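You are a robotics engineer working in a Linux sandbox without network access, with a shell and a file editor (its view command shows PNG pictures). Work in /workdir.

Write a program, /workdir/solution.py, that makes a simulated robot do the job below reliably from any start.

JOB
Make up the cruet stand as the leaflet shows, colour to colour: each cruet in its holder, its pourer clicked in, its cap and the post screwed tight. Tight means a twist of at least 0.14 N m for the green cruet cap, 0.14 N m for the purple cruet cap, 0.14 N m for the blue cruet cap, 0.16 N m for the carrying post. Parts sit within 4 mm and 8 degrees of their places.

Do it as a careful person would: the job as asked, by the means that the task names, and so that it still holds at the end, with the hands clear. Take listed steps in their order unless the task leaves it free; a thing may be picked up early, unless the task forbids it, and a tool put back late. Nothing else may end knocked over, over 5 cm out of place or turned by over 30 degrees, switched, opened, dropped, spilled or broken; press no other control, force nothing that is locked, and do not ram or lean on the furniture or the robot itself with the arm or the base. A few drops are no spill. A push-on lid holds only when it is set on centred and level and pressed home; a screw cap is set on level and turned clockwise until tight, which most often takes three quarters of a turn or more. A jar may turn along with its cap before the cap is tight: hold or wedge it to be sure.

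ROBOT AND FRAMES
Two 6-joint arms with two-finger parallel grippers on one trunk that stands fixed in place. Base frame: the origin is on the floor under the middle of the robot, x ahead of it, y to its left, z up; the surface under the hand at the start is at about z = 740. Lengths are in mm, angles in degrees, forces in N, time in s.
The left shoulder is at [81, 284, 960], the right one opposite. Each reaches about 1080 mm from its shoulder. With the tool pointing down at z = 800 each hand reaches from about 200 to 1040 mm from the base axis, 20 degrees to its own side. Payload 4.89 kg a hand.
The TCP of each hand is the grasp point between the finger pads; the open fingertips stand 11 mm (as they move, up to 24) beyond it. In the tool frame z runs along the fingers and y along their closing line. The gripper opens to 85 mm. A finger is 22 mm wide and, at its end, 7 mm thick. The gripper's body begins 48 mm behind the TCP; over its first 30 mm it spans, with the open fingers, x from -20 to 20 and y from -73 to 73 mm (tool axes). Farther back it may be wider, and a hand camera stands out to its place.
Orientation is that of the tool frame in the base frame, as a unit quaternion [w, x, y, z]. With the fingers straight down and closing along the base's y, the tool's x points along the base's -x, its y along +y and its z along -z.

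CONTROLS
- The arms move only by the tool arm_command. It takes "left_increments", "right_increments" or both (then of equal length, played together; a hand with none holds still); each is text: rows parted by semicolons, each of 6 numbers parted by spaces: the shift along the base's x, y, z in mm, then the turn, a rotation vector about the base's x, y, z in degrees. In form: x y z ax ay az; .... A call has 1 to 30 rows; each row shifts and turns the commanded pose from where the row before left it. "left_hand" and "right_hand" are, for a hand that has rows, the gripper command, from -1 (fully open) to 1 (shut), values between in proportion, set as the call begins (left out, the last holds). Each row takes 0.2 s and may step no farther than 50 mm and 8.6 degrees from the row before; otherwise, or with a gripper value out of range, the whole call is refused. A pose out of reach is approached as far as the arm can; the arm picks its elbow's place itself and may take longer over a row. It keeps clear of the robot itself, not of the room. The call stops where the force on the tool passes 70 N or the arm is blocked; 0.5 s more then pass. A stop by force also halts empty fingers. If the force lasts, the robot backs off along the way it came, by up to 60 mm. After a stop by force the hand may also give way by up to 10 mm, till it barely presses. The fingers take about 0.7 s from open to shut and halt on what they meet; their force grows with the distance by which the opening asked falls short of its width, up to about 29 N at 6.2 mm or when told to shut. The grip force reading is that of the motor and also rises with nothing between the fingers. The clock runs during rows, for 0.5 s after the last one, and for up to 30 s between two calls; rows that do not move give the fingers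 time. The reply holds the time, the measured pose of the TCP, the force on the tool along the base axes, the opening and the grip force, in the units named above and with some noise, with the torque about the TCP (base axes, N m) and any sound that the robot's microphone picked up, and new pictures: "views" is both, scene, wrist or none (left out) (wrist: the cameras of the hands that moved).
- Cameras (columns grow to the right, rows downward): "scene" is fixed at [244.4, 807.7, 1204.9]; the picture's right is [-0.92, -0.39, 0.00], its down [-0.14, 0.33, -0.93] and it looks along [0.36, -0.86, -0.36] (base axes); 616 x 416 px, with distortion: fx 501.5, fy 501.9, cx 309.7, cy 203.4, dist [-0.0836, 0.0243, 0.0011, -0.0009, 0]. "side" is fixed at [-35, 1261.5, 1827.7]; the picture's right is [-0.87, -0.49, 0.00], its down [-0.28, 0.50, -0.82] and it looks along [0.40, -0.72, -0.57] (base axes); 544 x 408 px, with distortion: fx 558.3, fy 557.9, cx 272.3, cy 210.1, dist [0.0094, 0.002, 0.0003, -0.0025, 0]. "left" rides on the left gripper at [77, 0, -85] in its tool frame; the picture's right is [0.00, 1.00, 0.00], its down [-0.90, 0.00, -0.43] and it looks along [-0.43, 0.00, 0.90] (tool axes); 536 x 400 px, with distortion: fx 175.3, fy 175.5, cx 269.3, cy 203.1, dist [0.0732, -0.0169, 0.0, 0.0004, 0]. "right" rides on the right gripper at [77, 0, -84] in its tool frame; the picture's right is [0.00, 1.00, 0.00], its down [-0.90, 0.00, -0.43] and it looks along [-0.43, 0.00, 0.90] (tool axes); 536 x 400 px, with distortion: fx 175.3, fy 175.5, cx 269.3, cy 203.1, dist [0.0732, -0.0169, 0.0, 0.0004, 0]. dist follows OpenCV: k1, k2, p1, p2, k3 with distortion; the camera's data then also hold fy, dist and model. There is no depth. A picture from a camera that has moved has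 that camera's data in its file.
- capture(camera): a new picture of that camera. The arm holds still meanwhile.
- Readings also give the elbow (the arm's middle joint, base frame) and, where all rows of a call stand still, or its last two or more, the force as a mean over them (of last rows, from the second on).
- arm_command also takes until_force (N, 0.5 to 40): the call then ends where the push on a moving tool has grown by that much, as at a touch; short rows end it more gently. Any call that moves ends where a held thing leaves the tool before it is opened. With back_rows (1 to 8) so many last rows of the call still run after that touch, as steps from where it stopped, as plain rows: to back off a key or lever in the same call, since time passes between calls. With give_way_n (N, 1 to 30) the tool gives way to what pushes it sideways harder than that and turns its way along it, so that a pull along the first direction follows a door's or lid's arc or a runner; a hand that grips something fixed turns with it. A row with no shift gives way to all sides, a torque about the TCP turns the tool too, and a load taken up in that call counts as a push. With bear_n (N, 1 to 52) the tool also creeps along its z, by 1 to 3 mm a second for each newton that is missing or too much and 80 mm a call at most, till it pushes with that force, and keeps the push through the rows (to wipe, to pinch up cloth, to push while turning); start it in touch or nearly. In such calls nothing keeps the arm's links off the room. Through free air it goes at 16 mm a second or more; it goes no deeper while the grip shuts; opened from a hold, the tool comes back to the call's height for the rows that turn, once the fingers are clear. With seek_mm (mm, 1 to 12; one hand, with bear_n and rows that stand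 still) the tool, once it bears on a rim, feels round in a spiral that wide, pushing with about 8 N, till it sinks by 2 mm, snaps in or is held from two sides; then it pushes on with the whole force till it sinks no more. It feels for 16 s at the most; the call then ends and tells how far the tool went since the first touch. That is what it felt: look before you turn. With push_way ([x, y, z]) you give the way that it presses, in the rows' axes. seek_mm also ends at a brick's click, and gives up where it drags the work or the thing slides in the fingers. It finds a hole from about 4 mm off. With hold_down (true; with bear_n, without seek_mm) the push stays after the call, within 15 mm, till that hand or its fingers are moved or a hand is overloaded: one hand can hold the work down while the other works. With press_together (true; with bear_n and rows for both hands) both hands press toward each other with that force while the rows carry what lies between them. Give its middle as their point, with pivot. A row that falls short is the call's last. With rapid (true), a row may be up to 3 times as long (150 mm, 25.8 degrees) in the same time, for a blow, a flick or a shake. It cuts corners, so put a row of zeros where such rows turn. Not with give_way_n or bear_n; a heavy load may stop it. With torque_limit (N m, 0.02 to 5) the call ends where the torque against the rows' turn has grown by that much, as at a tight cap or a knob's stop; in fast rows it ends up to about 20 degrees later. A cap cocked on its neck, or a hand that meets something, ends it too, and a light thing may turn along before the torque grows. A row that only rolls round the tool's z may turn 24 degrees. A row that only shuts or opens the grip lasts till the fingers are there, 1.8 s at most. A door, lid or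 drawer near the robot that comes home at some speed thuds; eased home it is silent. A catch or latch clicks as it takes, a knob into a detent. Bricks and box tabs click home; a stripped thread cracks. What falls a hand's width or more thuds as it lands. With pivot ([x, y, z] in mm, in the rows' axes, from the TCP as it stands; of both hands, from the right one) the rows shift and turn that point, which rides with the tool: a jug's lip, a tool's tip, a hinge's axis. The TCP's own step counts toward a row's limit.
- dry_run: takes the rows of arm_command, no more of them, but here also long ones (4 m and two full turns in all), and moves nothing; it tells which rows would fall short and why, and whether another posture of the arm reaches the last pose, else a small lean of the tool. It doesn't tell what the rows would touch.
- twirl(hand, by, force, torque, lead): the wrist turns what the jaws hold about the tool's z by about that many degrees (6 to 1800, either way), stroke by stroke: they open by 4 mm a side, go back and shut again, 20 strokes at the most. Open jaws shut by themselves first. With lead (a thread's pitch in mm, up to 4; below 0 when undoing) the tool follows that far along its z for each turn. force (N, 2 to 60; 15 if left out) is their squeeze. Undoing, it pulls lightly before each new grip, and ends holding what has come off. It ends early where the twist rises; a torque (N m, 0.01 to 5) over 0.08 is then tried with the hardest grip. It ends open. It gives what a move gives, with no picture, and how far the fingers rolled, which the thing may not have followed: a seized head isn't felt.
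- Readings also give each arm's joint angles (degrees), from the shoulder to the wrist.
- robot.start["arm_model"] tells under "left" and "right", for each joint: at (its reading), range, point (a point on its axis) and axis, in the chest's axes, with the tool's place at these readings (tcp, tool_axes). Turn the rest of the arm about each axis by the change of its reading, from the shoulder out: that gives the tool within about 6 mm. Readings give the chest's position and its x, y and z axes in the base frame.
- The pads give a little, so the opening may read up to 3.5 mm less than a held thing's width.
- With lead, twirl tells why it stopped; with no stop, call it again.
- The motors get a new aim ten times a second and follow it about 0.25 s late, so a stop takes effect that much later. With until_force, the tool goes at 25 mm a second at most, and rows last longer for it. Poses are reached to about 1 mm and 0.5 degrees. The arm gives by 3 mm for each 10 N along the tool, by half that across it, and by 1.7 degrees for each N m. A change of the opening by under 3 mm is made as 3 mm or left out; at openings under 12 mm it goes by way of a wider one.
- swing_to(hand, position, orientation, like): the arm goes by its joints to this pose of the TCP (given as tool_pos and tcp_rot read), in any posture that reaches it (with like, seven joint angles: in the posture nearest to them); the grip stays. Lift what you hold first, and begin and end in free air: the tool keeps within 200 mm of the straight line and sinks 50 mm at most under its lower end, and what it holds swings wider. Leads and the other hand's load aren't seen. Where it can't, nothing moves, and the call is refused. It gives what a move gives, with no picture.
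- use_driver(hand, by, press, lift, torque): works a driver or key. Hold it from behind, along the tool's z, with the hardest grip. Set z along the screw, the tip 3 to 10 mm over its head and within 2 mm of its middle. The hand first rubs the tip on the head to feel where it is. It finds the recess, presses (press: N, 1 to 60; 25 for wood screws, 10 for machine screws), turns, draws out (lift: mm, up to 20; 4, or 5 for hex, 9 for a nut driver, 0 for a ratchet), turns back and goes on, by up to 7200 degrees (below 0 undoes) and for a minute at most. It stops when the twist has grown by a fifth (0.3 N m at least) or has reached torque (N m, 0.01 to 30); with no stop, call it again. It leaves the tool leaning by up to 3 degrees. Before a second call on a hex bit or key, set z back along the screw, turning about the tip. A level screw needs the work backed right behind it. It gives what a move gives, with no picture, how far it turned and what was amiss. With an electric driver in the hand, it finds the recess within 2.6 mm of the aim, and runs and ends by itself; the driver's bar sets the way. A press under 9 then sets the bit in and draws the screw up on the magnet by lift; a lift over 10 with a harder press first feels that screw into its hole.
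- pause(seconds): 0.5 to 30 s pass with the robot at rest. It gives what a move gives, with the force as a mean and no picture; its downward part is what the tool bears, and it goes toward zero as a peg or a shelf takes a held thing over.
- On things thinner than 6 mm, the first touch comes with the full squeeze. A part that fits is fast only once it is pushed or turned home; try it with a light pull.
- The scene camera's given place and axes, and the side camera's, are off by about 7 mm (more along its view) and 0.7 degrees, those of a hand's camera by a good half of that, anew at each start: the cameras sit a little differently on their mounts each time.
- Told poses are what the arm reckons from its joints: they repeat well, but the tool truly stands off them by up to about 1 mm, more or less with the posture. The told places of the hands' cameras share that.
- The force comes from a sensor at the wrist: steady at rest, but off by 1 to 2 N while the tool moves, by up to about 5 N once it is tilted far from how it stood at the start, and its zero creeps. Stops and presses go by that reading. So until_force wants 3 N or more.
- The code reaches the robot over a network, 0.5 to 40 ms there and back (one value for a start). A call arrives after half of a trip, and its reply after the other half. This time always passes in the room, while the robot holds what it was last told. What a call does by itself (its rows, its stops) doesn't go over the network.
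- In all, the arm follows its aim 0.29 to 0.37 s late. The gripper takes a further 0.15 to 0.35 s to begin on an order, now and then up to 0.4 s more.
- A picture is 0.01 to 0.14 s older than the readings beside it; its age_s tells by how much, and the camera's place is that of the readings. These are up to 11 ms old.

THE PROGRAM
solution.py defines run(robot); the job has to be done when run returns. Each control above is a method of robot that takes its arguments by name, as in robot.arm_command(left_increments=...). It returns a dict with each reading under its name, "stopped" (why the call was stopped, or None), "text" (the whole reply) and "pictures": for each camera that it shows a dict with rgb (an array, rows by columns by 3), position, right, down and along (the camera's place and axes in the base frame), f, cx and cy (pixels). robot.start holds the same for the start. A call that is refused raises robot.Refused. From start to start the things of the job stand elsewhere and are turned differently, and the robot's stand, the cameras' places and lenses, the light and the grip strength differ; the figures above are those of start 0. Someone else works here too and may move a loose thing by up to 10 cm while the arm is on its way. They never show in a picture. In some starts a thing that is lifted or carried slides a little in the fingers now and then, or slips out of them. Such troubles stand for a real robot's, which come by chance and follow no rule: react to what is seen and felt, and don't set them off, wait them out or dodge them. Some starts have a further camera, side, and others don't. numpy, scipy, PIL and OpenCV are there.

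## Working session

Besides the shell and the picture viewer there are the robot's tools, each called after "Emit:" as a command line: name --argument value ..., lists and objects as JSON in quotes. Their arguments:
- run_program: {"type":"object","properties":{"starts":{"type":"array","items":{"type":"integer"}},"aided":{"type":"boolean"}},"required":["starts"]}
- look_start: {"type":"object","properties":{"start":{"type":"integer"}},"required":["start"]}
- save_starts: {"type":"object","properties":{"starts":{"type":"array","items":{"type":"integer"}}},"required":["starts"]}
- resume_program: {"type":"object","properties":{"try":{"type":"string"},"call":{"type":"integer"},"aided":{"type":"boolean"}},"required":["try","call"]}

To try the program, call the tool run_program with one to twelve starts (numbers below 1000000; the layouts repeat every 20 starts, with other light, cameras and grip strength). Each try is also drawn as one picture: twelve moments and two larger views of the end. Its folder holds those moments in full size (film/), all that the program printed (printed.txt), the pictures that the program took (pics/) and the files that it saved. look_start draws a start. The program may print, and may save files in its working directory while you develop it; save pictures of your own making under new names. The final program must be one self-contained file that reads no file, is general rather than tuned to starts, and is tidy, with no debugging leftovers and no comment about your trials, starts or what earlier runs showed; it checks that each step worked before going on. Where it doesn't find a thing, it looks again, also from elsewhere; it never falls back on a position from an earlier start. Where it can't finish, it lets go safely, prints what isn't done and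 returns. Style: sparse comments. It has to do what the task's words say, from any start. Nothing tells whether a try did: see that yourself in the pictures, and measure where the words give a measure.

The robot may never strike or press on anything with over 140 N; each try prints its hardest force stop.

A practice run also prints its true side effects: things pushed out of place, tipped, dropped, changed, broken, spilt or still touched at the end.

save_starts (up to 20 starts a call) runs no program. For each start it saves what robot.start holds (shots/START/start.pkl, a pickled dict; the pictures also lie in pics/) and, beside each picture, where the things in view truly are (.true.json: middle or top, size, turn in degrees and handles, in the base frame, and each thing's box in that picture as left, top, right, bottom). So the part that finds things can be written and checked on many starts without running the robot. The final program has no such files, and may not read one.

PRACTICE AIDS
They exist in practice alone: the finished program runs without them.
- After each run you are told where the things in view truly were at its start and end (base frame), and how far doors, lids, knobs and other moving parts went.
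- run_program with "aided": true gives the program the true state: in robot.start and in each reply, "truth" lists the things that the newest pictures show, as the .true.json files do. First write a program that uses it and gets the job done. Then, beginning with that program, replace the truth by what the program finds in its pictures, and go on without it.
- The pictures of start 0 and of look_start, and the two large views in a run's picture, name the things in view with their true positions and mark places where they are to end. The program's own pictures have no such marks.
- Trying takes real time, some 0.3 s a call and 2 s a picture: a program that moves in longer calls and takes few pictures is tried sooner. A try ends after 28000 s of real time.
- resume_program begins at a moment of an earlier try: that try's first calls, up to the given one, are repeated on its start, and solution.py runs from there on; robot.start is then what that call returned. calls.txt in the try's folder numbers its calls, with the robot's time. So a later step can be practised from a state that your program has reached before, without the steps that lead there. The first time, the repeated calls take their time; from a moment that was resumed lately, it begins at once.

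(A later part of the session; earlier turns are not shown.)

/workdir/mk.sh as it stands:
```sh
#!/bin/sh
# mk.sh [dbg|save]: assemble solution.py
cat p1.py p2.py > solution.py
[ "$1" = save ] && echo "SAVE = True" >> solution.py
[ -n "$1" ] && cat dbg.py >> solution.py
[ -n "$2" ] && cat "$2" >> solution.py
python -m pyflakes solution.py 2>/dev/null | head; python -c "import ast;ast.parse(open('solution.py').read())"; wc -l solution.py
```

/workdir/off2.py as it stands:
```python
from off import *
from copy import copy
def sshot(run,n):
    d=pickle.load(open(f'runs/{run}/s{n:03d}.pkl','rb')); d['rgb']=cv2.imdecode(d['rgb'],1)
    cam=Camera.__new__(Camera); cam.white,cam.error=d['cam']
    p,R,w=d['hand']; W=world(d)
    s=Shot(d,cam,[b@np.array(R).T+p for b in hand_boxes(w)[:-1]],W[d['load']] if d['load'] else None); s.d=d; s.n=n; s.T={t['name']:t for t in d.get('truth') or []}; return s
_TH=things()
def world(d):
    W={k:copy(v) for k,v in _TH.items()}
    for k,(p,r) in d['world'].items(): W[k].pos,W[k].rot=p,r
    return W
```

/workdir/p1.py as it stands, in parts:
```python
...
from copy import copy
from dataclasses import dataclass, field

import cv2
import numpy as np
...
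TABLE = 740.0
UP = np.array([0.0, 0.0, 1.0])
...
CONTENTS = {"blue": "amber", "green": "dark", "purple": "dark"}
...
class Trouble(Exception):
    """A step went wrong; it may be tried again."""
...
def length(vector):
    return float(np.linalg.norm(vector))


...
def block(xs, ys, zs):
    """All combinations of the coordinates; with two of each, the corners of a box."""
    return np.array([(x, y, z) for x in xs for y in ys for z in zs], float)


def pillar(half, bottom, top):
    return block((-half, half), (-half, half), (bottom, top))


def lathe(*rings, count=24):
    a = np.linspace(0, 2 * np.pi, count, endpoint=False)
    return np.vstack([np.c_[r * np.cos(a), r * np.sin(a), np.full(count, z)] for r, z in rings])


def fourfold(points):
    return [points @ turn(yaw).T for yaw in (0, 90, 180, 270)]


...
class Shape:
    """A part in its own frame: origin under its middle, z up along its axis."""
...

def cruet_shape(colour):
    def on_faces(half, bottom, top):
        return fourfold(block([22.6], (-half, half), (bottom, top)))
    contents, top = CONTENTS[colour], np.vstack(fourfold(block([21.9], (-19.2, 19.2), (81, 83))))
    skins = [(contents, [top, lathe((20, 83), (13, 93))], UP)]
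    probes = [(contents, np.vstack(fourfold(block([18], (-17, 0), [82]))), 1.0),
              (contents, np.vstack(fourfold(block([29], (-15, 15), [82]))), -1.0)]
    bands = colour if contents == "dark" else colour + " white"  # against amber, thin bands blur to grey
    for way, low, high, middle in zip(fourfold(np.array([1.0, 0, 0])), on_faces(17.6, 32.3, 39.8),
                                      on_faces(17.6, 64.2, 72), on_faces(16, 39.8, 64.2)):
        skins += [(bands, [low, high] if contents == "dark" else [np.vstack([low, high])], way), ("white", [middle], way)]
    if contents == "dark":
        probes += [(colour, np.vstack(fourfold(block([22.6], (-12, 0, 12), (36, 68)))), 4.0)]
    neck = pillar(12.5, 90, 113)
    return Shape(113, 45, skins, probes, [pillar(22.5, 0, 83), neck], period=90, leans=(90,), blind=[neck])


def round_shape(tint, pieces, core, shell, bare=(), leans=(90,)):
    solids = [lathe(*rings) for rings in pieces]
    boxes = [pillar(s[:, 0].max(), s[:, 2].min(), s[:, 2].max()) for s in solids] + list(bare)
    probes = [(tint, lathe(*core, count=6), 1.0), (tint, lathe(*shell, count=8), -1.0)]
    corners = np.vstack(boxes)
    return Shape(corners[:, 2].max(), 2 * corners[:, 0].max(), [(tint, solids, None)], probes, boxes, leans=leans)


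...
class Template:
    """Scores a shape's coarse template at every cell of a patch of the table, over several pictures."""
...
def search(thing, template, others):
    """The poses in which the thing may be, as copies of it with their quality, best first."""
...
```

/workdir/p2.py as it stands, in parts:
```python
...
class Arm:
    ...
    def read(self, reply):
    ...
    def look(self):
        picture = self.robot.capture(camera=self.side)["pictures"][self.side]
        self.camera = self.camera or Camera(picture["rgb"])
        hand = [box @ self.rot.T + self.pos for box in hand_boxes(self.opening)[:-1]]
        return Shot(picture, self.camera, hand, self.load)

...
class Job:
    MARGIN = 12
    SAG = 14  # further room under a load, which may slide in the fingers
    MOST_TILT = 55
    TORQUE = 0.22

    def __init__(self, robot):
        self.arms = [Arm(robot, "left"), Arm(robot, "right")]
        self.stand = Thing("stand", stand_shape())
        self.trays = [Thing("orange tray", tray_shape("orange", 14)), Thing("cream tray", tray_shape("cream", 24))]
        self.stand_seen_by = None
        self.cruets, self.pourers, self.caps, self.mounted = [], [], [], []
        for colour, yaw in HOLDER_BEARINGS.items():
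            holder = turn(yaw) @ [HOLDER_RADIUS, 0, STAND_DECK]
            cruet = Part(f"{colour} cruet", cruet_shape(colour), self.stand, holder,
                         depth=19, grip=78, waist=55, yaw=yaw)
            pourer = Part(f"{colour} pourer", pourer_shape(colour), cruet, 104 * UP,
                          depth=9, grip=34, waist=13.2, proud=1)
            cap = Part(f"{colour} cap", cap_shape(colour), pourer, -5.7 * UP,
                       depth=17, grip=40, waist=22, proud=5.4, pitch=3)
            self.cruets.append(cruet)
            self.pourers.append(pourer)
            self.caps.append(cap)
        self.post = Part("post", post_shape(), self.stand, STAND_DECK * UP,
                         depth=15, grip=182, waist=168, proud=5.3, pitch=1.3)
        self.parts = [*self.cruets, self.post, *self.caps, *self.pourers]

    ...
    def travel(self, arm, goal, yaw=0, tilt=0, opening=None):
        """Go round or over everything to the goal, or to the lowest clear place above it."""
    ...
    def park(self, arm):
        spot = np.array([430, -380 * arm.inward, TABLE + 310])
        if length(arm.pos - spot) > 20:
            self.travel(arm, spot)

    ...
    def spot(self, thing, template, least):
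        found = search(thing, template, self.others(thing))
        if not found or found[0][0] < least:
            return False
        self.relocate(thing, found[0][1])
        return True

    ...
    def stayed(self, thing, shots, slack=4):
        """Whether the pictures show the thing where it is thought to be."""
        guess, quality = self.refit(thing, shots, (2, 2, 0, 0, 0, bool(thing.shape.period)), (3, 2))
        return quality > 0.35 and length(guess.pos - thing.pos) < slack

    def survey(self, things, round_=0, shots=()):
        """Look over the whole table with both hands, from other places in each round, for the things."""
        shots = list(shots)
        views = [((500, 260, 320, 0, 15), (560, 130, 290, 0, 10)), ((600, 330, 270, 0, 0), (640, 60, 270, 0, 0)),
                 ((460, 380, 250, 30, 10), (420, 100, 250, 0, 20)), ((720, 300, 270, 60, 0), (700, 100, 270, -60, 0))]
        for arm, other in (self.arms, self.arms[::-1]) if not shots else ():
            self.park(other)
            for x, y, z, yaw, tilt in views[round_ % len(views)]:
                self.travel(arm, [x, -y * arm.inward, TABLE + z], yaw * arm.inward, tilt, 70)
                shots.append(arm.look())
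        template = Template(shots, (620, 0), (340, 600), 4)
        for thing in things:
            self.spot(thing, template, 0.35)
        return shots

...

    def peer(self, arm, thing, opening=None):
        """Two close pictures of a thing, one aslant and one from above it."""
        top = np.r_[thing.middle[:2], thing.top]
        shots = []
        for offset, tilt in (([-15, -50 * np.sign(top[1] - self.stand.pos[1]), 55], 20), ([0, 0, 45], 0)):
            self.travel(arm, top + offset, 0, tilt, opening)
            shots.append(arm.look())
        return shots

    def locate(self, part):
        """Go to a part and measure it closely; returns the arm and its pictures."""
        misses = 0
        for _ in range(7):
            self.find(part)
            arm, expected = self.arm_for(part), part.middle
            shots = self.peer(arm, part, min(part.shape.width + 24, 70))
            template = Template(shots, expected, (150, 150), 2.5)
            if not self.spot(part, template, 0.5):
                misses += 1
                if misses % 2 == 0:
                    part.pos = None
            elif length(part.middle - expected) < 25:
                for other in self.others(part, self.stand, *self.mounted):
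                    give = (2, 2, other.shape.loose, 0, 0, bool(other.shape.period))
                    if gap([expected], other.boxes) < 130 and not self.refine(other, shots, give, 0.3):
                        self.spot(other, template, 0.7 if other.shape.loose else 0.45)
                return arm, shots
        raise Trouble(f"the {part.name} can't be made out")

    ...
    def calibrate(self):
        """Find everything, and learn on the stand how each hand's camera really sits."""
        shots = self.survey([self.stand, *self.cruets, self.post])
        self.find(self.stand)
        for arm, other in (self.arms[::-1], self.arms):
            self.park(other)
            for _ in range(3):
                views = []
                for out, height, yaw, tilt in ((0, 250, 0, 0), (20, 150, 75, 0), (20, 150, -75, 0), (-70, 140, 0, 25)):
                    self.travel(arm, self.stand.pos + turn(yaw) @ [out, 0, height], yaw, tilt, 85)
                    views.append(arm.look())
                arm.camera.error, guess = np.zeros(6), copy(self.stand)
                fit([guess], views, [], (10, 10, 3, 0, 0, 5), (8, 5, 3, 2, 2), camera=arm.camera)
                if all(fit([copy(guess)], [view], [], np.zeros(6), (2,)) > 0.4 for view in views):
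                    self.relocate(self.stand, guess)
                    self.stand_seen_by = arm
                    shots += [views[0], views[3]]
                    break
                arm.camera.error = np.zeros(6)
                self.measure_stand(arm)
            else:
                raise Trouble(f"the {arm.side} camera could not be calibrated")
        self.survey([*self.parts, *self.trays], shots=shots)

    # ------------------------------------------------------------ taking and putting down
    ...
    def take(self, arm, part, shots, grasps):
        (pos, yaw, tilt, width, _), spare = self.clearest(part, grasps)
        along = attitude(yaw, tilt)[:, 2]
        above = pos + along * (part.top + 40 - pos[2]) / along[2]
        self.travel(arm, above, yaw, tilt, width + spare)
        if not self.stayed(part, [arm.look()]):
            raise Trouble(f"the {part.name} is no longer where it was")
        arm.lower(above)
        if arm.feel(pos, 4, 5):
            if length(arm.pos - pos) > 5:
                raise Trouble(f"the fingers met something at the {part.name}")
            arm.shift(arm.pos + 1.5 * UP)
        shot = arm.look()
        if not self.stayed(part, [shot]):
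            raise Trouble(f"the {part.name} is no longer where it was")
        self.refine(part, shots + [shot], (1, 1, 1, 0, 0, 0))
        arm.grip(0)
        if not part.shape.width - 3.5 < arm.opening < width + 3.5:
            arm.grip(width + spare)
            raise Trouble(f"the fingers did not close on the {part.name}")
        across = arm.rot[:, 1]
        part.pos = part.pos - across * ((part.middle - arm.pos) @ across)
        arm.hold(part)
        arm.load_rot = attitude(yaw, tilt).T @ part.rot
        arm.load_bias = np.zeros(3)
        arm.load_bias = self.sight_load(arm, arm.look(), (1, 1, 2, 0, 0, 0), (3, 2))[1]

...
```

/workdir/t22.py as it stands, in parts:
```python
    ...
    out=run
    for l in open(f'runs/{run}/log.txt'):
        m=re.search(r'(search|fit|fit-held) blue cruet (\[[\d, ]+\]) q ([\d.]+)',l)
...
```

```bash
cd /workdir && grep -H "TROUBLE" runs/00[89]_*/log.txt runs/01[0-4]_*/log.txt | sed 's/runs\///; s/\/log.txt//' | cut -c1-130; grep -h SAMPLE runs/015*/log.txt | awk '{print $3,$4,$NF}' | sort | uniq -c
```

```text
010_start60: 578.4 TROUBLE the blue pourer could not be picked up call 405
010_start60: 853.0 TROUBLE the blue pourer could not be picked up call 606
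010_start60:1120.3 TROUBLE the left arm was stopped on its way call 798
010_start60:1120.9 TROUBLE the left arm was stopped on its way call 799
010_start60:1152.7 TROUBLE the left arm was stopped on its way call 822
010_start60:1156.5 TROUBLE the left arm was stopped on its way call 825
010_start61: 564.9 TROUBLE the blue pourer could not be picked up call 427
010_start61: 573.6 TROUBLE the right arm did not arrive call 434
011_start73: 167.4 TROUBLE the blue cruet does not go in call 105
011_start73: 344.0 TROUBLE the green cruet does not go in call 237
011_start73: 832.8 TROUBLE the green cap met no seat call 507
011_start73: 844.3 TROUBLE the green cap met no table call 512
011_start73: 852.5 TROUBLE the green cap met no table call 517
011_start73: 860.7 TROUBLE the green cap met no table call 522
011_start73: 868.9 TROUBLE the green cap met no table call 527
011_start73: 877.1 TROUBLE the green cap met no table call 532
011_start73: 885.3 TROUBLE the green cap met no table call 537
011_start73: 893.5 TROUBLE the green cap met no table call 542
012_start100: 434.8 TROUBLE the blue pourer does not go in call 293
012_start100: 529.2 TROUBLE the blue pourer does not go in call 365
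012_start102: 339.9 TROUBLE the blue pourer left the fingers call 221
012_start107: 240.8 TROUBLE the right arm was stopped on its way call 150
012_start107: 481.3 TROUBLE the green pourer does not go in call 360
012_start107: 518.3 TROUBLE the green pourer met no seat call 386
012_start107: 553.2 TROUBLE the green pourer met no seat call 410
012_start107: 587.5 TROUBLE the green pourer met no seat call 434
012_start107: 621.2 TROUBLE the green pourer met no seat call 458
012_start107: 655.6 TROUBLE the green pourer met no seat call 482
012_start107: 689.6 TROUBLE the green pourer met no seat call 506
012_start107: 724.5 TROUBLE the green pourer met no seat call 530
012_start107: 759.1 TROUBLE the green pourer met no seat call 554
012_start107: 792.4 TROUBLE the green pourer met no seat call 578
012_start107: 825.8 TROUBLE the green pourer met no seat call 602
012_start108: 239.8 TROUBLE the right arm was stopped on its way call 147
012_start108: 278.3 TROUBLE the right arm was stopped on its way call 181
012_start108: 315.2 TROUBLE the right arm was stopped on its way call 214
012_start108: 350.4 TROUBLE the right arm was stopped on its way call 246
012_start108: 389.0 TROUBLE the right arm was stopped on its way call 280
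012_start108: 425.2 TROUBLE the right arm was stopped on its way call 312
012_start108: 463.3 TROUBLE the right arm was stopped on its way call 345
012_start108: 501.2 TROUBLE the right arm was stopped on its way call 379
012_start108: 537.0 TROUBLE the right arm was stopped on its way call 411
012_start108: 574.6 TROUBLE the right arm was stopped on its way call 445
012_start108: 612.1 TROUBLE the right arm was stopped on its way call 478
012_start108: 653.5 TROUBLE the green pourer did not click call 516
012_start108:1282.6 TROUBLE the post did not screw down call 723
012_start108:1339.1 TROUBLE the right hand met something on its way down call 755
012_start108:1345.5 TROUBLE the right hand met something on its way down call 758
012_start108:1349.3 TROUBLE the right hand met something on its way down call 761
012_start108:1353.3 TROUBLE the right hand met something on its way down call 764
012_start110: 290.0 TROUBLE the right arm was stopped on its way call 180
012_start110: 541.2 TROUBLE the purple pourer does not go in call 396
012_start110: 545.0 TROUBLE the right arm was stopped on its way call 398
012_start110: 577.7 TROUBLE the purple pourer met no seat call 421
012_start110: 613.0 TROUBLE the purple pourer met no seat call 446
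012_start110: 648.6 TROUBLE the purple pourer met no seat call 471
012_start110: 683.6 TROUBLE the purple pourer met no seat call 496
012_start110: 719.9 TROUBLE the purple pourer met no seat call 521
012_start110: 755.8 TROUBLE the purple pourer met no seat call 546
012_start110: 791.7 TROUBLE the purple pourer met no seat call 571
012_start110: 827.4 TROUBLE the purple pourer met no seat call 596
012_start110: 862.2 TROUBLE the purple pourer met no seat call 621
012_start110: 898.5 TROUBLE the purple pourer met no seat call 646
012_start111: 442.8 TROUBLE the blue pourer does not go in call 303
012_start112: 440.5 TROUBLE the blue pourer does not go in call 301
012_start112: 533.1 TROUBLE the blue pourer does not go in call 372
012_start83: 295.3 TROUBLE the right arm was stopped on its way call 181
012_start83: 451.9 TROUBLE the right arm was stopped on its way call 310
012_start83: 492.1 TROUBLE the purple pourer met no seat call 338
012_start83: 528.4 TROUBLE the purple pourer met no seat call 363
012_start83: 564.7 TROUBLE the purple pourer met no seat call 388
012_start83: 600.7 TROUBLE the purple pourer met no seat call 413
012_start83: 637.2 TROUBLE the purple pourer met no seat call 438
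012_start83: 673.6 TROUBLE the purple pourer met no seat call 463
012_start83: 709.8 TROUBLE the purple pourer met no seat call 488
012_start83: 746.9 TROUBLE the purple pourer met no seat call 513
012_start83: 782.8 TROUBLE the purple pourer met no seat call 538
012_start83: 818.7 TROUBLE the purple pourer met no seat call 563
012_start83:1089.7 TROUBLE the green cap could not be brought over its seat call 704
012_start83:1149.7 TROUBLE the green cap could not be brought over its seat call 752
012_start83:1205.5 TROUBLE the green cap could not be brought over its seat call 796
012_start83:1261.6 TROUBLE the green cap could not be brought over its seat call 840
012_start83:1317.8 TROUBLE the green cap could not be brought over its seat call 884
012_start83:1373.2 TROUBLE the green cap could not be brought over its seat call 928
012_start83:1428.8 TROUBLE the green cap could not be brought over its seat call 972
012_start83:1486.6 TROUBLE the green cap could not be brought over its seat call 1018
012_start83:1542.5 TROUBLE the green cap could not be brought over its seat call 1062
012_start83:1597.7 TROUBLE the green cap could not be brought over its seat call 1106
012_start83:1653.3 TROUBLE the green cap could not be brought over its seat call 1150
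012_start83:1708.7 TROUBLE the green cap could not be brought over its seat call 1194
012_start83:1763.4 TROUBLE the left hand met something on its way down call 1226
012_start83:1798.4 TROUBLE the left hand met something on its way down call 1248
012_start83:1832.8 TROUBLE the left hand met something on its way down call 1270
012_start83:1867.2 TROUBLE the left hand met something on its way down call 1292
012_start83:1902.7 TROUBLE the left hand met something on its way down call 1314
012_start83:1937.3 TROUBLE the left hand met something on its way down call 1336
012_start83:1971.2 TROUBLE the left hand met something on its way down call 1358
012_start83:2005.1 TROUBLE the left hand met something on its way down call 1380
012_start83:2039.7 TROUBLE the left hand met something on its way down call 1402
012_start83:2074.4 TROUBLE the left hand met something on its way down call 1424
012_start83:2110.1 TROUBLE the left hand met something on its way down call 1446
012_start83:2145.4 TROUBLE the left hand met something on its way down call 1468
012_start85: 172.9 TROUBLE the green cruet left the fingers call 102
012_start93: 515.3 TROUBLE the green cap is no longer where it was call 302
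014_start115: 175.0 TROUBLE the green cruet left the fingers call 105
014_start115: 288.2 TROUBLE the green cruet is nowhere to be seen call 174
014_start115: 395.6 TROUBLE the green cruet is nowhere to be seen call 236
014_start115: 503.1 TROUBLE the green cruet is nowhere to be seen call 298
014_start115: 606.1 TROUBLE the green cruet is nowhere to be seen call 356
014_start115: 714.0 TROUBLE the green cruet is nowhere to be seen call 418
014_start115: 819.4 TROUBLE the green cruet is nowhere to be seen call 478
014_start115: 924.9 TROUBLE the green cruet is nowhere to be seen call 538
014_start115:1032.8 TROUBLE the green cruet is nowhere to be seen call 600
014_start115:1135.9 TROUBLE the green cruet is nowhere to be seen call 658
014_start115:1243.8 TROUBLE the green cruet is nowhere to be seen call 720
014_start115:1349.1 TROUBLE the green cruet is nowhere to be seen call 780
014_start118: 353.8 TROUBLE the blue pourer is no longer where it was call 221
014_start128:  95.6 TROUBLE the blue cruet is no longer where it was call 49
      1 blue cap 0
      1 blue cap 119
      1 blue cap 120
      1 blue cap 180
      6 blue cap 90
      3 blue cruet 0
      2 green cap 0
      2 green cap 180
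      1 green cap 66
      3 green cap 90
      1 green cap FLOOR
      2 green cruet 0
      1 green pourer 0
      1 green pourer 128
      2 green pourer 64
      6 green pourer 90
      2 post [79, 0
      1 post [83, 0
      2 post [84, 0
      1 post [84, 100
      1 post [87, 0
      1 post [91, 0
      4 purple cap 0
      1 purple cap 180
      1 purple cap 89
      3 purple cap 90
      1 purple cruet 0
      1 purple cruet 79
      2 purple cruet 90
      1 purple pourer 128
      2 purple pourer 64
      5 purple pourer 90
      1 purple pourer FLOORgrep: runs/00[89]_*/log.txt: No such file or directory
```

```bash
cd /workdir && grep -H SAMPLE runs/015*/log.txt | sed 's/runs\/015_start//; s/\/log.txt: *[0-9.]* SAMPLE//' | cut -c1-100 | paste - - | column -t -s$'\t' | cut -c1-190; grep -il "slid\|slip" runs/0*/printed.txt | tr '\n' ' '; grep -h -B3 -A3 "left the fingers" runs/012_start102/log.txt runs/012_start85/log.txt runs/014_start115/log.txt | cut -c1-200
```

```text
runs/008_start23/printed.txt runs/008_start24/printed.txt runs/008_start25/printed.txt runs/008_start26/printed.txt runs/008_start28/printed.txt runs/015_start140/printed.txt runs/015_start144/printed.txt runs/015_start147/printed.txt runs/015_start152/printed.txt runs/015_start153/printed.txt runs/015_start156/printed.txt runs/015_start158/printed.txt  337.7       fit-held blue pourer [65] q 0.77 moved [ 0.1 -0.  -0.8] rot [0. 0. 0.] err [ 0.4 -1.  -0.8] tilt 89/90
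 337.7       fit-held blue pourer [65] q 0.72 moved [ 0.1 -0.  -0.8] rot [-0.   0.3 -0. ] err [ 0.4 -1.  -0.8] tilt 89/90
 339.9     stopped: stopped in row 9 (right hand): the held thing left the tool; the commanded pose is now the measured one
 339.9 TROUBLE the blue pourer left the fingers call 221
 341.5    TRUTH blue pourer [394.0, -174.0, 752.0] -> [389.0, -174.0, 752.0] 90
 349.6     search blue pourer [66, 67] q 0.87 alt 0.61 err [ 0.4  0.2 -1.5] tilt 89/90 cpu 0.2
 354.3     search blue pourer [68, 69] q 0.81 alt 0.53 err [ 0.   0.5 -1. ] tilt 89/90 cpu 0.2
--
 168.6       fit green cruet [29, 30, 32] q 0.74 moved [0.3 0.  0.5] rot [0. 0. 0.] err [-0.7 -1.8  0.2] tilt 0/0
 170.7       fit-held green cruet [33] q 0.73 moved [ 0.7 -1.  -1.6] rot [0. 0. 0.] err [-1.5 -1.5  1.8] tilt 0/0
 170.7   took green cruet left yaw -5 tilt 0 w 44.8 load [ 1.2 -0.  77.4] call 101
 172.9 TROUBLE the green cruet left the fingers call 102
 174.5    TRUTH light soy cruet [731.0, 210.0, 800.0] -> [731.0, 210.0, 819.0] 0
 175.8    TRUTH light soy cruet [731.0, 210.0, 819.0] -> [731.0, 210.0, 848.0] 0
 177.4    TRUTH light soy cruet [731.0, 210.0, 848.0] -> [821.0, 203.0, 766.0] 90
--
 171.3    TRUTH carrying post [674.0, 302.0, 839.0] -> [670.0, 292.0, 839.0] 0
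 171.3    TRUTH cream tray [617.0, 249.0, 752.0] -> [615.0, 236.0, 752.0] 0
 173.7     stopped: stopped in row 2 (left hand): the held thing left the tool; the commanded pose is now the measured one
 175.0 TROUBLE the green cruet left the fingers call 105
 183.1     search green cruet [34, 35] q 0.17 alt 0.15 err [ -2.8 -10.6   7. ] tilt 0/69 cpu 0.3
 189.3     search green cruet [36, 37] q 0.18 alt 0.17 err [ -0.5 -37.7  -1.7] tilt 0/69 cpu 0.3
 208.9     search green cruet [38, 39, 40, 41] q 0.17 alt 0.13 err [  8.5 -27.6   3.3] tilt 0/69 cpu 0.7bash: column: command not found
```

```bash
cd /workdir && grep -H SAMPLE runs/015*/log.txt | sed 's/runs\/015_start//; s/\/log.txt: *[0-9.]* SAMPLE//' | cut -c1-100 | paste - - | cut -c1-190; grep -H "TROUBLE.*slid" runs/015*/log.txt | cut -c1-120; grep -h -i "slid\|slip" runs/008_start2[3-8]/printed.txt | head; sed -n '/165.0/,/176.0/p' runs/014_start115/log.txt | head -0; grep -n "green cruet" runs/014_start115/log.txt | head -14 | cut -c1-170
```

```text
140 blue cap [34, 35, 36, 37] [685.0, -160.0, 761.0] 129.0 90	140 green pourer [43, 44, 45, 46] [507.0, 196.0, 752.0] 52.0 90
140 green cap FLOOR	140 purple pourer FLOOR
140 purple cap [66, 67, 68, 69] [641.0, -183.0, 764.0] 90.0 0	140 blue cruet [82, 83, 84, 85] [408.0, 150.0, 796.0] -81.0 0
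141 blue cap [34, 35, 36, 37] [621.0, -130.0, 757.0] -70.0 90	141 green pourer [43, 44, 45, 46] [420.0, -49.0, 752.0] 108.0 90
141 green cap [52, 53, 54, 55] [745.0, -205.0, 761.0] 6.0 90	141 purple pourer [61, 62, 63, 64] [602.0, -54.0, 769.0] 56.0 64
141 purple cap [70, 71, 72, 73] [681.0, -63.0, 773.0] 50.0 89	141 post [79, 80, 81, 82] [738.0, 299.0, 839.0] 84.0 0
141 purple cruet [88, 89, 90, 91] [462.0, 153.0, 796.0] -124.0 0	142 blue cap [218, 219, 220, 221] [652.0, -162.0, 760.0] 108.0 0
142 green pourer [227, 228, 229, 230] [598.0, -247.0, 757.0] 109.0 64	144 blue cap [39, 40, 41, 42] [760.0, 36.0, 776.0] -30.0 180
144 green pourer [48, 49, 50, 51] [553.0, -173.0, 752.0] -127.0 90	144 green cap [57, 58, 59, 60] [904.0, -66.0, 760.0] -55.0 180
144 purple pourer [66, 67, 68, 69] [739.0, -210.0, 756.0] 56.0 90	144 purple cap [75, 76, 77, 78] [783.0, -256.0, 761.0] -1.0 90
144 post [84, 85, 86, 87] [732.0, -17.0, 771.0] 155.0 100	144 green cruet [93, 94, 95, 96] [571.0, 152.0, 796.0] -85.0 0
147 blue cap [38, 39, 40, 41] [545.0, -252.0, 761.0] 173.0 90	147 green pourer [47, 48, 49, 50] [569.0, -175.0, 751.0] -28.0 128
147 green cap [56, 57, 58, 59] [579.0, -62.0, 780.0] 40.0 66	147 purple pourer [65, 66, 67, 68] [264.0, -6.0, 751.0] 90.0 128
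147 purple cap [74, 75, 76, 77] [596.0, -274.0, 764.0] -130.0 180	147 post [83, 84, 85, 86] [747.0, 126.0, 835.0] 91.0 0
147 blue cruet [92, 93, 94, 95] [410.0, 160.0, 796.0] -75.0 0	149 blue cap [42, 43, 44, 45] [670.0, -237.0, 757.0] 90.0 90
149 green pourer [51, 52, 53, 54] [408.0, 65.0, 752.0] 150.0 90	149 green cap [64, 65, 66, 67] [657.0, -338.0, 764.0] 137.0 180
149 purple pourer [73, 74, 75, 76] [670.0, -107.0, 768.0] 146.0 90	149 purple cap [82, 83, 84, 85] [679.0, -276.0, 764.0] 90.0 0
149 post [91, 92, 93, 94] [804.0, -53.0, 835.0] 90.0 0	149 purple cruet [100, 101, 102, 103] [733.0, -53.0, 776.0] -139.0 79
152 blue cap [39, 40, 41, 42] [690.0, -155.0, 757.0] 83.0 90	152 green pourer [48, 49, 50, 51] [640.0, -262.0, 755.0] 125.0 90
152 green cap [57, 58, 59, 60] [580.0, -299.0, 760.0] -12.0 90	152 purple pourer [66, 67, 68, 69] [407.0, 150.0, 752.0] -124.0 90
152 purple cap [75, 76, 77, 78] [610.0, -191.0, 764.0] 68.0 0	152 post [84, 85, 86, 87] [642.0, 115.0, 835.0] 102.0 0
152 green cruet [93, 94, 95, 96] [578.0, 106.0, 796.0] -78.0 0	153 blue cap [34, 35, 36, 37] [889.0, -94.0, 757.0] 37.0 90
153 green pourer [43, 44, 45, 46] [685.0, -40.0, 771.0] 90.0 0	153 green cap [52, 53, 54, 55] [800.0, -315.0, 764.0] 90.0 0
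153 purple pourer [61, 62, 63, 64] [696.0, -263.0, 757.0] 106.0 64	153 purple cap [70, 71, 72, 73] [776.0, -326.0, 764.0] 91.0 0
153 post [79, 80, 81, 82] [828.0, 238.0, 839.0] 80.0 0	153 blue cruet [88, 89, 90, 91] [532.0, 151.0, 796.0] -87.0 0
156 blue cap [39, 40, 41, 42] [687.0, 7.0, 779.0] -118.0 119	156 green pourer [48, 49, 50, 51] [727.0, -234.0, 757.0] 134.0 64
156 green cap [57, 58, 59, 60] [672.0, -26.0, 776.0] -140.0 0	156 purple pourer [66, 67, 68, 69] [710.0, -188.0, 755.0] 95.0 90
156 purple cap [75, 76, 77, 78] [726.0, -217.0, 761.0] -143.0 90	156 post [84, 85, 86, 87] [774.0, 199.0, 839.0] 90.0 0
156 purple cruet [93, 94, 95, 96] [723.0, 188.0, 766.0] 15.0 90	158 blue cap [42, 43, 44, 45] [578.0, -55.0, 764.0] 147.0 120
158 green pourer [51, 52, 53, 54] [419.0, -316.0, 752.0] 87.0 90	158 green cap [60, 61, 62, 63] [488.0, 52.0, 757.0] 79.0 90
158 purple pourer [69, 70, 71, 72] [473.0, -196.0, 752.0] 136.0 90	158 purple cap [78, 79, 80, 81] [693.0, -146.0, 761.0] -12.0 90
158 post [87, 88, 89, 90] [670.0, 357.0, 839.0] 83.0 0	158 purple cruet [96, 97, 98, 99] [446.0, 201.0, 762.0] 72.0 90
runs/015_start140/log.txt: 514.0 TROUBLE the blue cruet slid down in the fingers call 293
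runs/015_start144/log.txt: 105.0 TROUBLE the blue cruet slid down in the fingers call 55
runs/015_start144/log.txt: 520.9 TROUBLE the green cruet slid down in the fingers call 323
runs/015_start144/log.txt: 523.8 TROUBLE the green cruet slid down in the fingers call 325
runs/015_start147/log.txt: 440.0 TROUBLE the blue cruet slid down in the fingers call 302
runs/015_start147/log.txt: 442.9 TROUBLE the blue cruet slid down in the fingers call 304
runs/015_start152/log.txt: 102.6 TROUBLE the blue cruet slid down in the fingers call 55
runs/015_start153/log.txt: 430.7 TROUBLE the blue cruet slid down in the fingers call 288
runs/015_start153/log.txt: 433.7 TROUBLE the blue cruet slid down in the fingers call 290
runs/015_start156/log.txt: 136.6 TROUBLE the blue cruet slid down in the fingers call 79
runs/015_start158/log.txt: 136.1 TROUBLE the green cruet slid down in the fingers call 79
SLIP purple pourer over t 80.2 d [ 0.8 -1.7  0.2] yaw 86.0 tilt 1 at [566. -57. 920.] w 22.7 []
SLIP green cruet cap lift t 92.0 d [-0.1 -2.   0.4] yaw 87.0 tilt 0 at [ 650. -264.  794.] w 33.8 []
SLIP green cruet cap high t 93.5 d [ 0.4 -2.   0.4] yaw 87.0 tilt 0 at [ 650. -264.  941.] w 33.8 []
SLIP green cruet cap over t 96.7 d [ 0.9 -1.6  0.6] yaw 87.0 tilt 0 at [582.  43. 940.] w 33.8 []
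SLIP purple cruet cap lift t 109.7 d [ 1.2 -1.6  0.4] yaw 87.0 tilt 0 at [ 646. -331.  795.] w 33.8 []
SLIP purple cruet cap high t 111.2 d [ 0.2 -2.2  0.2] yaw 87.0 tilt 0 at [ 645. -332.  940.] w 33.8 []
SLIP purple cruet cap mid t 112.8 d [ 1.  -1.7 -0.3] yaw 87.0 tilt 0 at [ 606. -194.  940.] w 33.8 []
SLIP purple cruet cap low t 115.2 d [ 0.4 -2.2 -0.4] yaw 87.0 tilt 0 at [566. -57. 915.] w 33.8 []
SLIP green pourer low t 72.8 d [ 1.4 -1.2  0.6] yaw 88.0 tilt 0 at [765.  40. 892.] w 22.7 []
SLIP purple pourer mid t 82.3 d [0.  1.5 1.1] yaw 90.0 tilt 0 at [ 704. -173.  921.] w 22.9 []
3:  21.1     search green cruet [1, 2, 3, 4] q 0.58 alt 0.17 err [0.5 0.2 0.5] tilt 0/0 cpu 0.6
17:  78.4     search green cruet [1, 2, 3, 4, 5, 8, 9, 12] q 0.68 alt 0.15 err [-0.9 -0.2  1.5] tilt 0/0 cpu 0.8
30:  89.8       fit green cruet [13, 14] q 0.71 moved [ 0.6  1.7 -1.6] rot [ 0.  0. -0.] err [-0.3  1.4 -0.1] tilt 0/0
49: 121.5       fit green cruet [21, 22] q 0.66 moved [-0.1 -0.8  0.2] rot [ 0.   0.  -0.2] err [-0.4  0.6  0.1] tilt 0/0
65: 150.5 MOUNT green cruet call 88
66: 156.0     search green cruet [29, 30] q 0.76 alt 0.19 err [-0.2  1.1  0.3] tilt 0/0 cpu 0.4
68: 159.3       fit green cruet [31] q 0.97 moved [ 0.2 -0.3  0. ] rot [ 0.  0. -0.] err [-0.   0.8  0.3] tilt 0/0
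70: 163.4       fit green cruet [32] q 0.77 moved [ 0.3 -0.3  0. ] rot [ 0.  0. -0.] err [0.2 0.9 0.3] tilt 0/0
71: 163.4       fit green cruet [29, 30, 32] q 0.76 moved [ 0.1 -0.2  0.2] rot [0. 0. 0.] err [-0.   0.9  0.6] tilt 0/0
72: 165.7       fit-held green cruet [33] q 0.73 moved [ 0.7  0.5 -1.5] rot [0. 0. 0.] err [-0.7  1.   2. ] tilt 0/0
73: 165.7   took green cruet left yaw -3 tilt 0 w 44.9 load [ 0.4 -0.  77.2] call 100
77: 175.0 TROUBLE the green cruet left the fingers call 105
78: 183.1     search green cruet [34, 35] q 0.17 alt 0.15 err [ -2.8 -10.6   7. ] tilt 0/69 cpu 0.3
79: 189.3     search green cruet [36, 37] q 0.18 alt 0.17 err [ -0.5 -37.7  -1.7] tilt 0/69 cpu 0.3
```

```bash
cd /workdir && for s in 144 152 156 158; do grep -B4 -A6 -m1 "TROUBLE.*slid" runs/015_start$s/log.txt | cut -c1-150; echo; done; grep -H "fit-held" runs/01[245]*/log.txt | python -c "
import sys,re
seen=set()
for l in sys.stdin:
    m=re.search(r'runs/(\S+)/log.txt: *([\d.]+) +fit-held (.*?) \[(\d+)\] q ([\d.]+) moved \[(.*?)\] rot \[(.*?)\]',l)
    v=[float(x) for x in m.group(6).split()]; r=[float(x) for x in m.group(7).split()]
    if float(m.group(5))>0.5 and (max(map(abs,v))>3.5 or max(map(abs,r))>5) and (m.group(1),m.group(4)) not in seen:
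        seen.add((m.group(1),m.group(4))); print(m.groups())
"
```

```text
 100.5       fit blue cruet [13, 14, 16] q 0.64 moved [ 0.5  0.  -0.1] rot [0. 0. 0.] err [-0.7 -0.1  2.7] tilt 0/0
 102.4       fit-held blue cruet [17] q 0.73 moved [ 0.   0.4 -0.1] rot [0. 0. 0.] err [-0.7  0.4  2.7] tilt 0/0
 102.4   took blue cruet left yaw -2 tilt 0 w 44.9 load [-0.1  0.1 78.2] call 53
 103.7     stopped: stopped in row 3 (left hand): the held thing left the tool; the commanded pose is now the measured one
 105.0 TROUBLE the blue cruet slid down in the fingers call 55
 114.5   feel False at [573.5 150.1 885.8] from goal [ 0.1  0.2 -0.1] F [ 0.2 -0.1 -3.4]
 117.8   feel True at [573.6 149.6 864. ] from goal [ 0.2 -0.3 16.1] F [-0.4 -0.5 -2.5]
 125.3     search blue cruet [18, 19] q 0.85 alt 0.18 err [-1.   0.1  2.5] tilt 0/0 cpu 0.3
 125.3       fit green cruet [18, 19] q 0.75 moved [ 0.3 -1.8  0.6] rot [0.  0.  0.4] err [ 0.  -0.5  2.3] tilt 0/0
 125.3       fit cream tray [18, 19] q 0.51 moved [ 5.7 -0.9  0. ] rot [0.  0.  0.8] err [ 7.7 -0.5  0. ] tilt 0/0
 126.8       fit blue cruet [20] q 0.82 moved [-0.2 -0.1  0. ] rot [0.  0.  0.2] err [-1.3  0.   2.5] tilt 0/0

  98.1       fit blue cruet [13, 14, 16] q 0.66 moved [ 0.7  0.1 -0.3] rot [0. 0. 0.] err [-0.1  0.3  1.9] tilt 0/0
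 100.1       fit-held blue cruet [17] q 0.71 moved [-0.  -0.  -0.5] rot [0. 0. 0.] err [-0.   0.2  2.4] tilt 0/0
 100.1   took blue cruet left yaw 1 tilt 0 w 44.7 load [-0.7  0.  78. ] call 53
 101.3     stopped: stopped in row 3 (left hand): the held thing left the tool; the commanded pose is now the measured one
 102.6 TROUBLE the blue cruet slid down in the fingers call 55
 112.0   feel False at [421.2 149.7 884.9] from goal [ 0.2 -0.2 -0.3] F [-0.3  0.  -3. ]
 115.3   feel True at [421.1 149.8 864. ] from goal [ 0.1 -0.1 16.8] F [ 0.3 -0.2 -2.9]
 122.9     search blue cruet [18, 19] q 0.80 alt 0.14 err [0.1 0.1 1.3] tilt 0/0 cpu 0.3
 122.9       fit green cruet [18, 19] q 0.76 moved [-0.5 -1.   0.3] rot [0.  0.  0.2] err [-0.3 -0.7  1.8] tilt 0/0
 125.4       fit blue cruet [20] q 0.76 moved [0.3 0.1 0. ] rot [ 0.   0.  -0.3] err [0.3 0.2 1.3] tilt 0/0
 129.5   feel False at [421.8 149.8 818.8] from goal [ 0.7 -0.3 -0. ] F [ 0.1 -0.2  0.2]

 131.6       fit blue cruet [21, 22, 24] q 0.69 moved [ 0.6 -0.1 -0.2] rot [0. 0. 0.] err [-1.2  0.2  1.9] tilt 0/0
 133.8       fit-held blue cruet [25] q 0.65 moved [-0.   0.3 -0.3] rot [0. 0. 0.] err [-1.2 -0.   2.3] tilt 0/0
 133.8   took blue cruet left yaw -0 tilt 0 w 44.8 load [-0.3 -0.  78.1] call 77
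 135.3     stopped: stopped in row 3 (left hand): the held thing left the tool; the commanded pose is now the measured one
 136.6 TROUBLE the blue cruet slid down in the fingers call 79
 147.2   feel False at [478.1 149.3 884.5] from goal [-0.3 -0.7 -0. ] F [ 0.1 -0.1 -2.6]
 150.4   feel True at [477.9 149.5 863.4] from goal [-0.5 -0.5 16.9] F [ 0.1  0.1 -2.5]
 158.2     search blue cruet [26, 27] q 0.77 alt 0.19 err [-1.1  0.3  1.5] tilt 0/0 cpu 0.3
 161.4       fit blue cruet [28] q 0.76 moved [ 2.3 -0.4  0. ] rot [0.  0.  0.2] err [ 1.1 -0.1  1.5] tilt 0/0
 165.5   feel False at [475.2 147.2 819.3] from goal [ 0.3 -0.1  0.3] F [0.2 0.3 0.6]
 165.5       fit blue cruet [29] q 0.76 moved [ 0.4 -0.3  0. ] rot [0. 0. 0.] err [-0.7  0.   1.5] tilt 0/0

 131.6       fit green cruet [21, 22, 24] q 0.80 moved [ 0.2 -0.   0.3] rot [0. 0. 0.] err [-1.5 -1.1 -0.1] tilt 0/0
 133.6       fit-held green cruet [25] q 0.74 moved [ 0.6 -0.9 -1.2] rot [0. 0. 0.] err [-2.2 -1.2  1.1] tilt 0/0
 133.6   took green cruet left yaw -4 tilt 0 w 45.2 load [-0.1 -0.2 77.4] call 77
 134.8     stopped: stopped in row 3 (left hand): the held thing left the tool; the commanded pose is now the measured one
 136.1 TROUBLE the green cruet slid down in the fingers call 79
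 144.9   feel False at [396.3 150.6 883.7] from goal [-0.2  0.1 -0.1] F [-0.2 -0.2 -1.7]
 148.0   feel True at [396.2 150.5 862.9] from goal [-0.3 -0.  17.1] F [ 0.6  0.4 -2. ]
 155.5     search green cruet [26, 27] q 0.80 alt 0.12 err [-1.9 -1.4 -0.4] tilt 0/0 cpu 0.3
 155.5       fit cream tray [26, 27] q 0.44 moved [2.9 1.8 0. ] rot [ 0.   0.  -1.4] err [2.  1.1 0. ] tilt 0/0
 158.1       fit green cruet [28] q 0.74 moved [-4.5  0.4  0. ] rot [ 0.  0. -0.] err [-6.4 -1.  -0.4] tilt 0/0
 158.1 TROUBLE the green cruet is no longer where it was call 94

('012_start100', '468.7', 'blue pourer', '79', '0.95', '-0.  -0.  -4.1', '0. 0. 0.')
('012_start102', '794.8', 'post', '113', '0.58', '-0.8  0.   3.9', '-0.   1.7 -0. ')
('012_start85', '230.8', 'green cruet', '46', '0.70', '-4.1 -0.   3.4', '0. 0. 0.')
('014_start116', '828.7', 'post', '105', '0.59', '-0.8  0.   3.6', '0.  2.2 0. ')
('014_start117', '225.1', 'green pourer', '45', '0.73', '0.  0.  3.8', '0. 0. 0.')
('014_start117', '377.7', 'blue pourer', '72', '0.95', ' 0.   0.  -3.7', '0. 0. 0.')
('014_start118', '141.3', 'purple cruet', '26', '0.68', ' 1.9  0.  -5.4', '-0. -1.  0.')
('014_start123', '530.5', 'green cap', '87', '0.55', ' 0.5 -0.  -3.8', ' 0.   2.8 -0. ')
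('014_start126', '107.7', 'blue cruet', '18', '0.63', ' 0.  -0.   3.8', '0. 0. 0.')
('014_start127', '398.7', 'blue pourer', '75', '0.92', '-0.  -0.  -5.1', '0. 0. 0.')
('014_start130', '778.8', 'post', '105', '0.60', '-0.9 -0.   3.6', ' 0.   2.5 -0. ')
('015_start144', '176.3', 'purple cruet', '31', '0.66', ' 0.  -0.   5.6', '0. 0. 0.')
('015_start147', '107.1', 'purple cruet', '18', '0.69', ' 1.4 -0.  -3.6', ' 0.  -0.6  0. ')
('015_start152', '138.0', 'blue cruet', '23', '0.74', '-0.   0.   3.8', '0. 0. 0.')
('015_start158', '179.7', 'green cruet', '34', '0.74', '-0.  -0.   3.9', '0. 0. 0.')
```

```bash
cd /workdir && python - <<'E'
s=open('p1.py').read()
old=s[s.index("def cruet_shape(colour):"):s.index("def round_shape")]
new='''def cruet_shape(colour):
    def on_faces(half, bottom, top):
        return fourfold(block([22.6], (-half, half), (bottom, top)))
    contents, top = CONTENTS[colour], np.vstack(fourfold(block([21.9], (-19.2, 19.2), (81, 83))))
    ways = fourfold(np.array([1.0, 0, 0]))
    skins = [(contents, [top, lathe((20, 83), (13, 93))], UP)]
    skins += [("white", [middle], way) for middle, way in zip(on_faces(16, 39.8, 64.2), ways)]
    probes = [(contents, np.vstack(fourfold(block([18], (-17, 0), [82]))), 1.0),
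              (contents, np.vstack(fourfold(block([29], (-15, 15), [82]))), -1.0)]
    if contents == "dark":
        bands = zip(on_faces(17.6, 32.3, 39.8), on_faces(17.6, 64.2, 72))
        skins += [(colour, pair, way) for pair, way in zip(bands, ways)]
        probes += [(colour, np.vstack(fourfold(block([22.6], (-12, 0, 12), (36, 68)))), 4.0)]
    else:  # against amber the label's thin bands blur to grey
        skins += [(colour + " white", [label], way) for label, way in zip(on_faces(17.6, 32.3, 72), ways)]
    neck = pillar(12.5, 90, 113)
    return Shape(113, 45, skins, probes, [pillar(22.5, 0, 83), neck], period=90, leans=(90,), blind=[neck])


'''
s=s.replace(old,new)
s=s.replace("from dataclasses import dataclass, field\n","from dataclasses import dataclass, field\nfrom itertools import cycle\n")
open('p1.py','w').write(s)

s=open('p2.py').read()
old=s[s.index("    def survey(self, things"):s.index("    def peer(self")]
new='''    def overview(self):
        """Pictures of the whole table from both hands, from other places each time."""
        shots, views = [], next(self.views)
        for arm, other in (self.arms, self.arms[::-1]):
            self.park(other)
            for x, y, z, yaw, tilt in views:
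                self.travel(arm, [x, -y * arm.inward, TABLE + z], yaw * arm.inward, tilt, 70)
                shots.append(arm.look())
        return shots

    def survey(self, things, shots, least=0.35):
        template = Template(shots, (620, 0), (340, 600), 4)
        for thing in things:
            self.spot(thing, template, least)

    def find(self, things, shots=()):
        """Look for those things whose place is not known, in more and more pictures; True if all are found."""
        for least in (0.35, 0.3, 0.25, 0.2):
            missing = [thing for thing in things if thing.pos is None]
            if missing:
                shots = [*shots, *self.overview()]
                self.survey(missing, shots, least)
        return all(thing.pos is not None for thing in things)

'''
s=s.replace(old,new)
s=s.replace('''            self.find(part)
            arm, expected''','''            if not self.find([part]):
                raise Trouble(f"the {part.name} is nowhere to be seen")
            arm, expected''')
s=s.replace('''        shots = self.survey([self.stand, *self.cruets, self.post])
        self.find(self.stand)
''','''        shots = self.overview()
        self.survey([self.stand, *self.cruets, self.post], shots)
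        if not self.find([self.stand], shots):
            raise Trouble("the stand is nowhere to be seen")
''')
s=s.replace('''        self.survey([*self.parts, *self.trays], shots=shots)
''','''        self.survey([*self.parts, *self.trays], shots)
        self.find(self.parts, shots)
''')
s=s.replace('''    TORQUE = 0.22
''','''    TORQUE = 0.22
    VIEWS = (((500, 260, 320, 0, 15), (560, 130, 290, 0, 10)), ((600, 330, 270, 0, 0), (640, 60, 270, 0, 0)),
             ((460, 380, 250, 30, 10), (420, 100, 250, 0, 20)), ((720, 300, 270, 60, 0), (700, 100, 270, -60, 0)))
''')
s=s.replace('''        self.stand_seen_by = None
        self.cruets, self''','''        self.stand_seen_by, self.views = None, cycle(self.VIEWS)
        self.cruets, self''')
s=s.replace('''        if not self.stayed(part, [arm.look()]):
            raise Trouble(f"the {part.name} is no longer''','''        if not self.stayed(part, [arm.look()], 7):
            raise Trouble(f"the {part.name} is no longer''')
open('p2.py','w').write(s)
E
./mk.sh save; cat > t23.py <<'E'
from off2 import *
import sys,re
# survey qualities of the small parts in the 8-shot survey, from the logs
import collections
Q=collections.defaultdict(list)
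for f in sorted(glob.glob('runs/01[1245]_start*/log.txt')):
    for l in open(f):
        if 'MOUNT' in l: break
        m=re.search(r'search (.*?) \[1, 2, 3, 4, 5.*?q ([\d.]+) alt ([\d.]+) err \[(.*?)\]',l)
        if m: Q[m.group(1)].append((float(m.group(2)),float(m.group(3)),round(length([float(x) for x in m.group(4).split()]))))
for k,v in Q.items(): print(k,len(v),sorted(v)[:5],'worst err',sorted(v,key=lambda x:-x[2])[:2])
E
python t23.py
```

```text
1267 solution.py
blue cruet 40 [(0.22, 0.09, 5), (0.34, 0.09, 2), (0.41, 0.12, 2), (0.41, 0.15, 2), (0.42, 0.11, 4)] worst err [(0.47, 0.14, 6), (0.54, 0.11, 5)]
green cruet 40 [(0.37, 0.14, 3), (0.42, 0.17, 1), (0.42, 0.23, 3), (0.44, 0.21, 2), (0.45, 0.12, 2)] worst err [(0.37, 0.14, 3), (0.42, 0.23, 3)]
purple cruet 40 [(0.37, 0.1, 1), (0.4, 0.11, 0), (0.41, 0.2, 3), (0.42, 0.14, 1), (0.44, 0.11, 2)] worst err [(0.51, 0.13, 7), (0.54, 0.33, 4)]
post 40 [(0.0, 0.0, 3), (0.56, 0.13, 2), (0.59, 0.37, 2), (0.64, 0.0, 6), (0.69, 0.66, 8)] worst err [(0.69, 0.66, 8), (0.64, 0.0, 6)]
blue cap 40 [(0.69, 0.51, 2), (0.73, 0.54, 2), (0.75, 0.52, 3), (0.76, 0.51, 1), (0.79, 0.52, 2)] worst err [(0.9, 0.56, 4), (0.88, 0.55, 3)]
green cap 40 [(0.58, 0.4, 3), (0.59, 0.47, 3), (0.66, 0.45, 1), (0.69, 0.52, 3), (0.72, 0.46, 1)] worst err [(0.83, 0.54, 4), (0.9, 0.58, 4)]
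purple cap 40 [(0.52, 0.41, 5), (0.55, 0.49, 4), (0.59, 0.53, 1), (0.63, 0.52, 4), (0.71, 0.55, 1)] worst err [(0.52, 0.41, 5), (0.78, 0.5, 4)]
blue pourer 40 [(0.7, 0.55, 2), (0.71, 0.52, 3), (0.71, 0.7, 4), (0.74, 0.63, 5), (0.75, 0.61, 1)] worst err [(0.74, 0.63, 5), (0.71, 0.7, 4)]
green pourer 40 [(0.59, 0.58, 2), (0.64, 0.52, 1), (0.65, 0.64, 3), (0.67, 0.61, 2), (0.69, 0.6, 1)] worst err [(0.8, 0.68, 3), (0.65, 0.64, 3)]
purple pourer 40 [(0.54, 0.48, 3), (0.56, 0.5, 3), (0.61, 0.53, 2), (0.65, 0.62, 3), (0.68, 0.6, 1)] worst err [(0.72, 0.63, 3), (0.54, 0.48, 3)]
orange tray 40 [(0.56, 0.33, 1), (0.58, 0.43, 0), (0.62, 0.45, 1), (0.64, 0.36, 2), (0.65, 0.31, 2)] worst err [(0.74, 0.36, 4), (0.75, 0.36, 3)]
cream tray 40 [(0.32, 0.2, 3), (0.37, 0.12, 3), (0.37, 0.32, 9), (0.38, 0.15, 8), (0.38, 0.15, 8)] worst err [(0.46, 0.24, 11), (0.41, 0.2, 11)]
```

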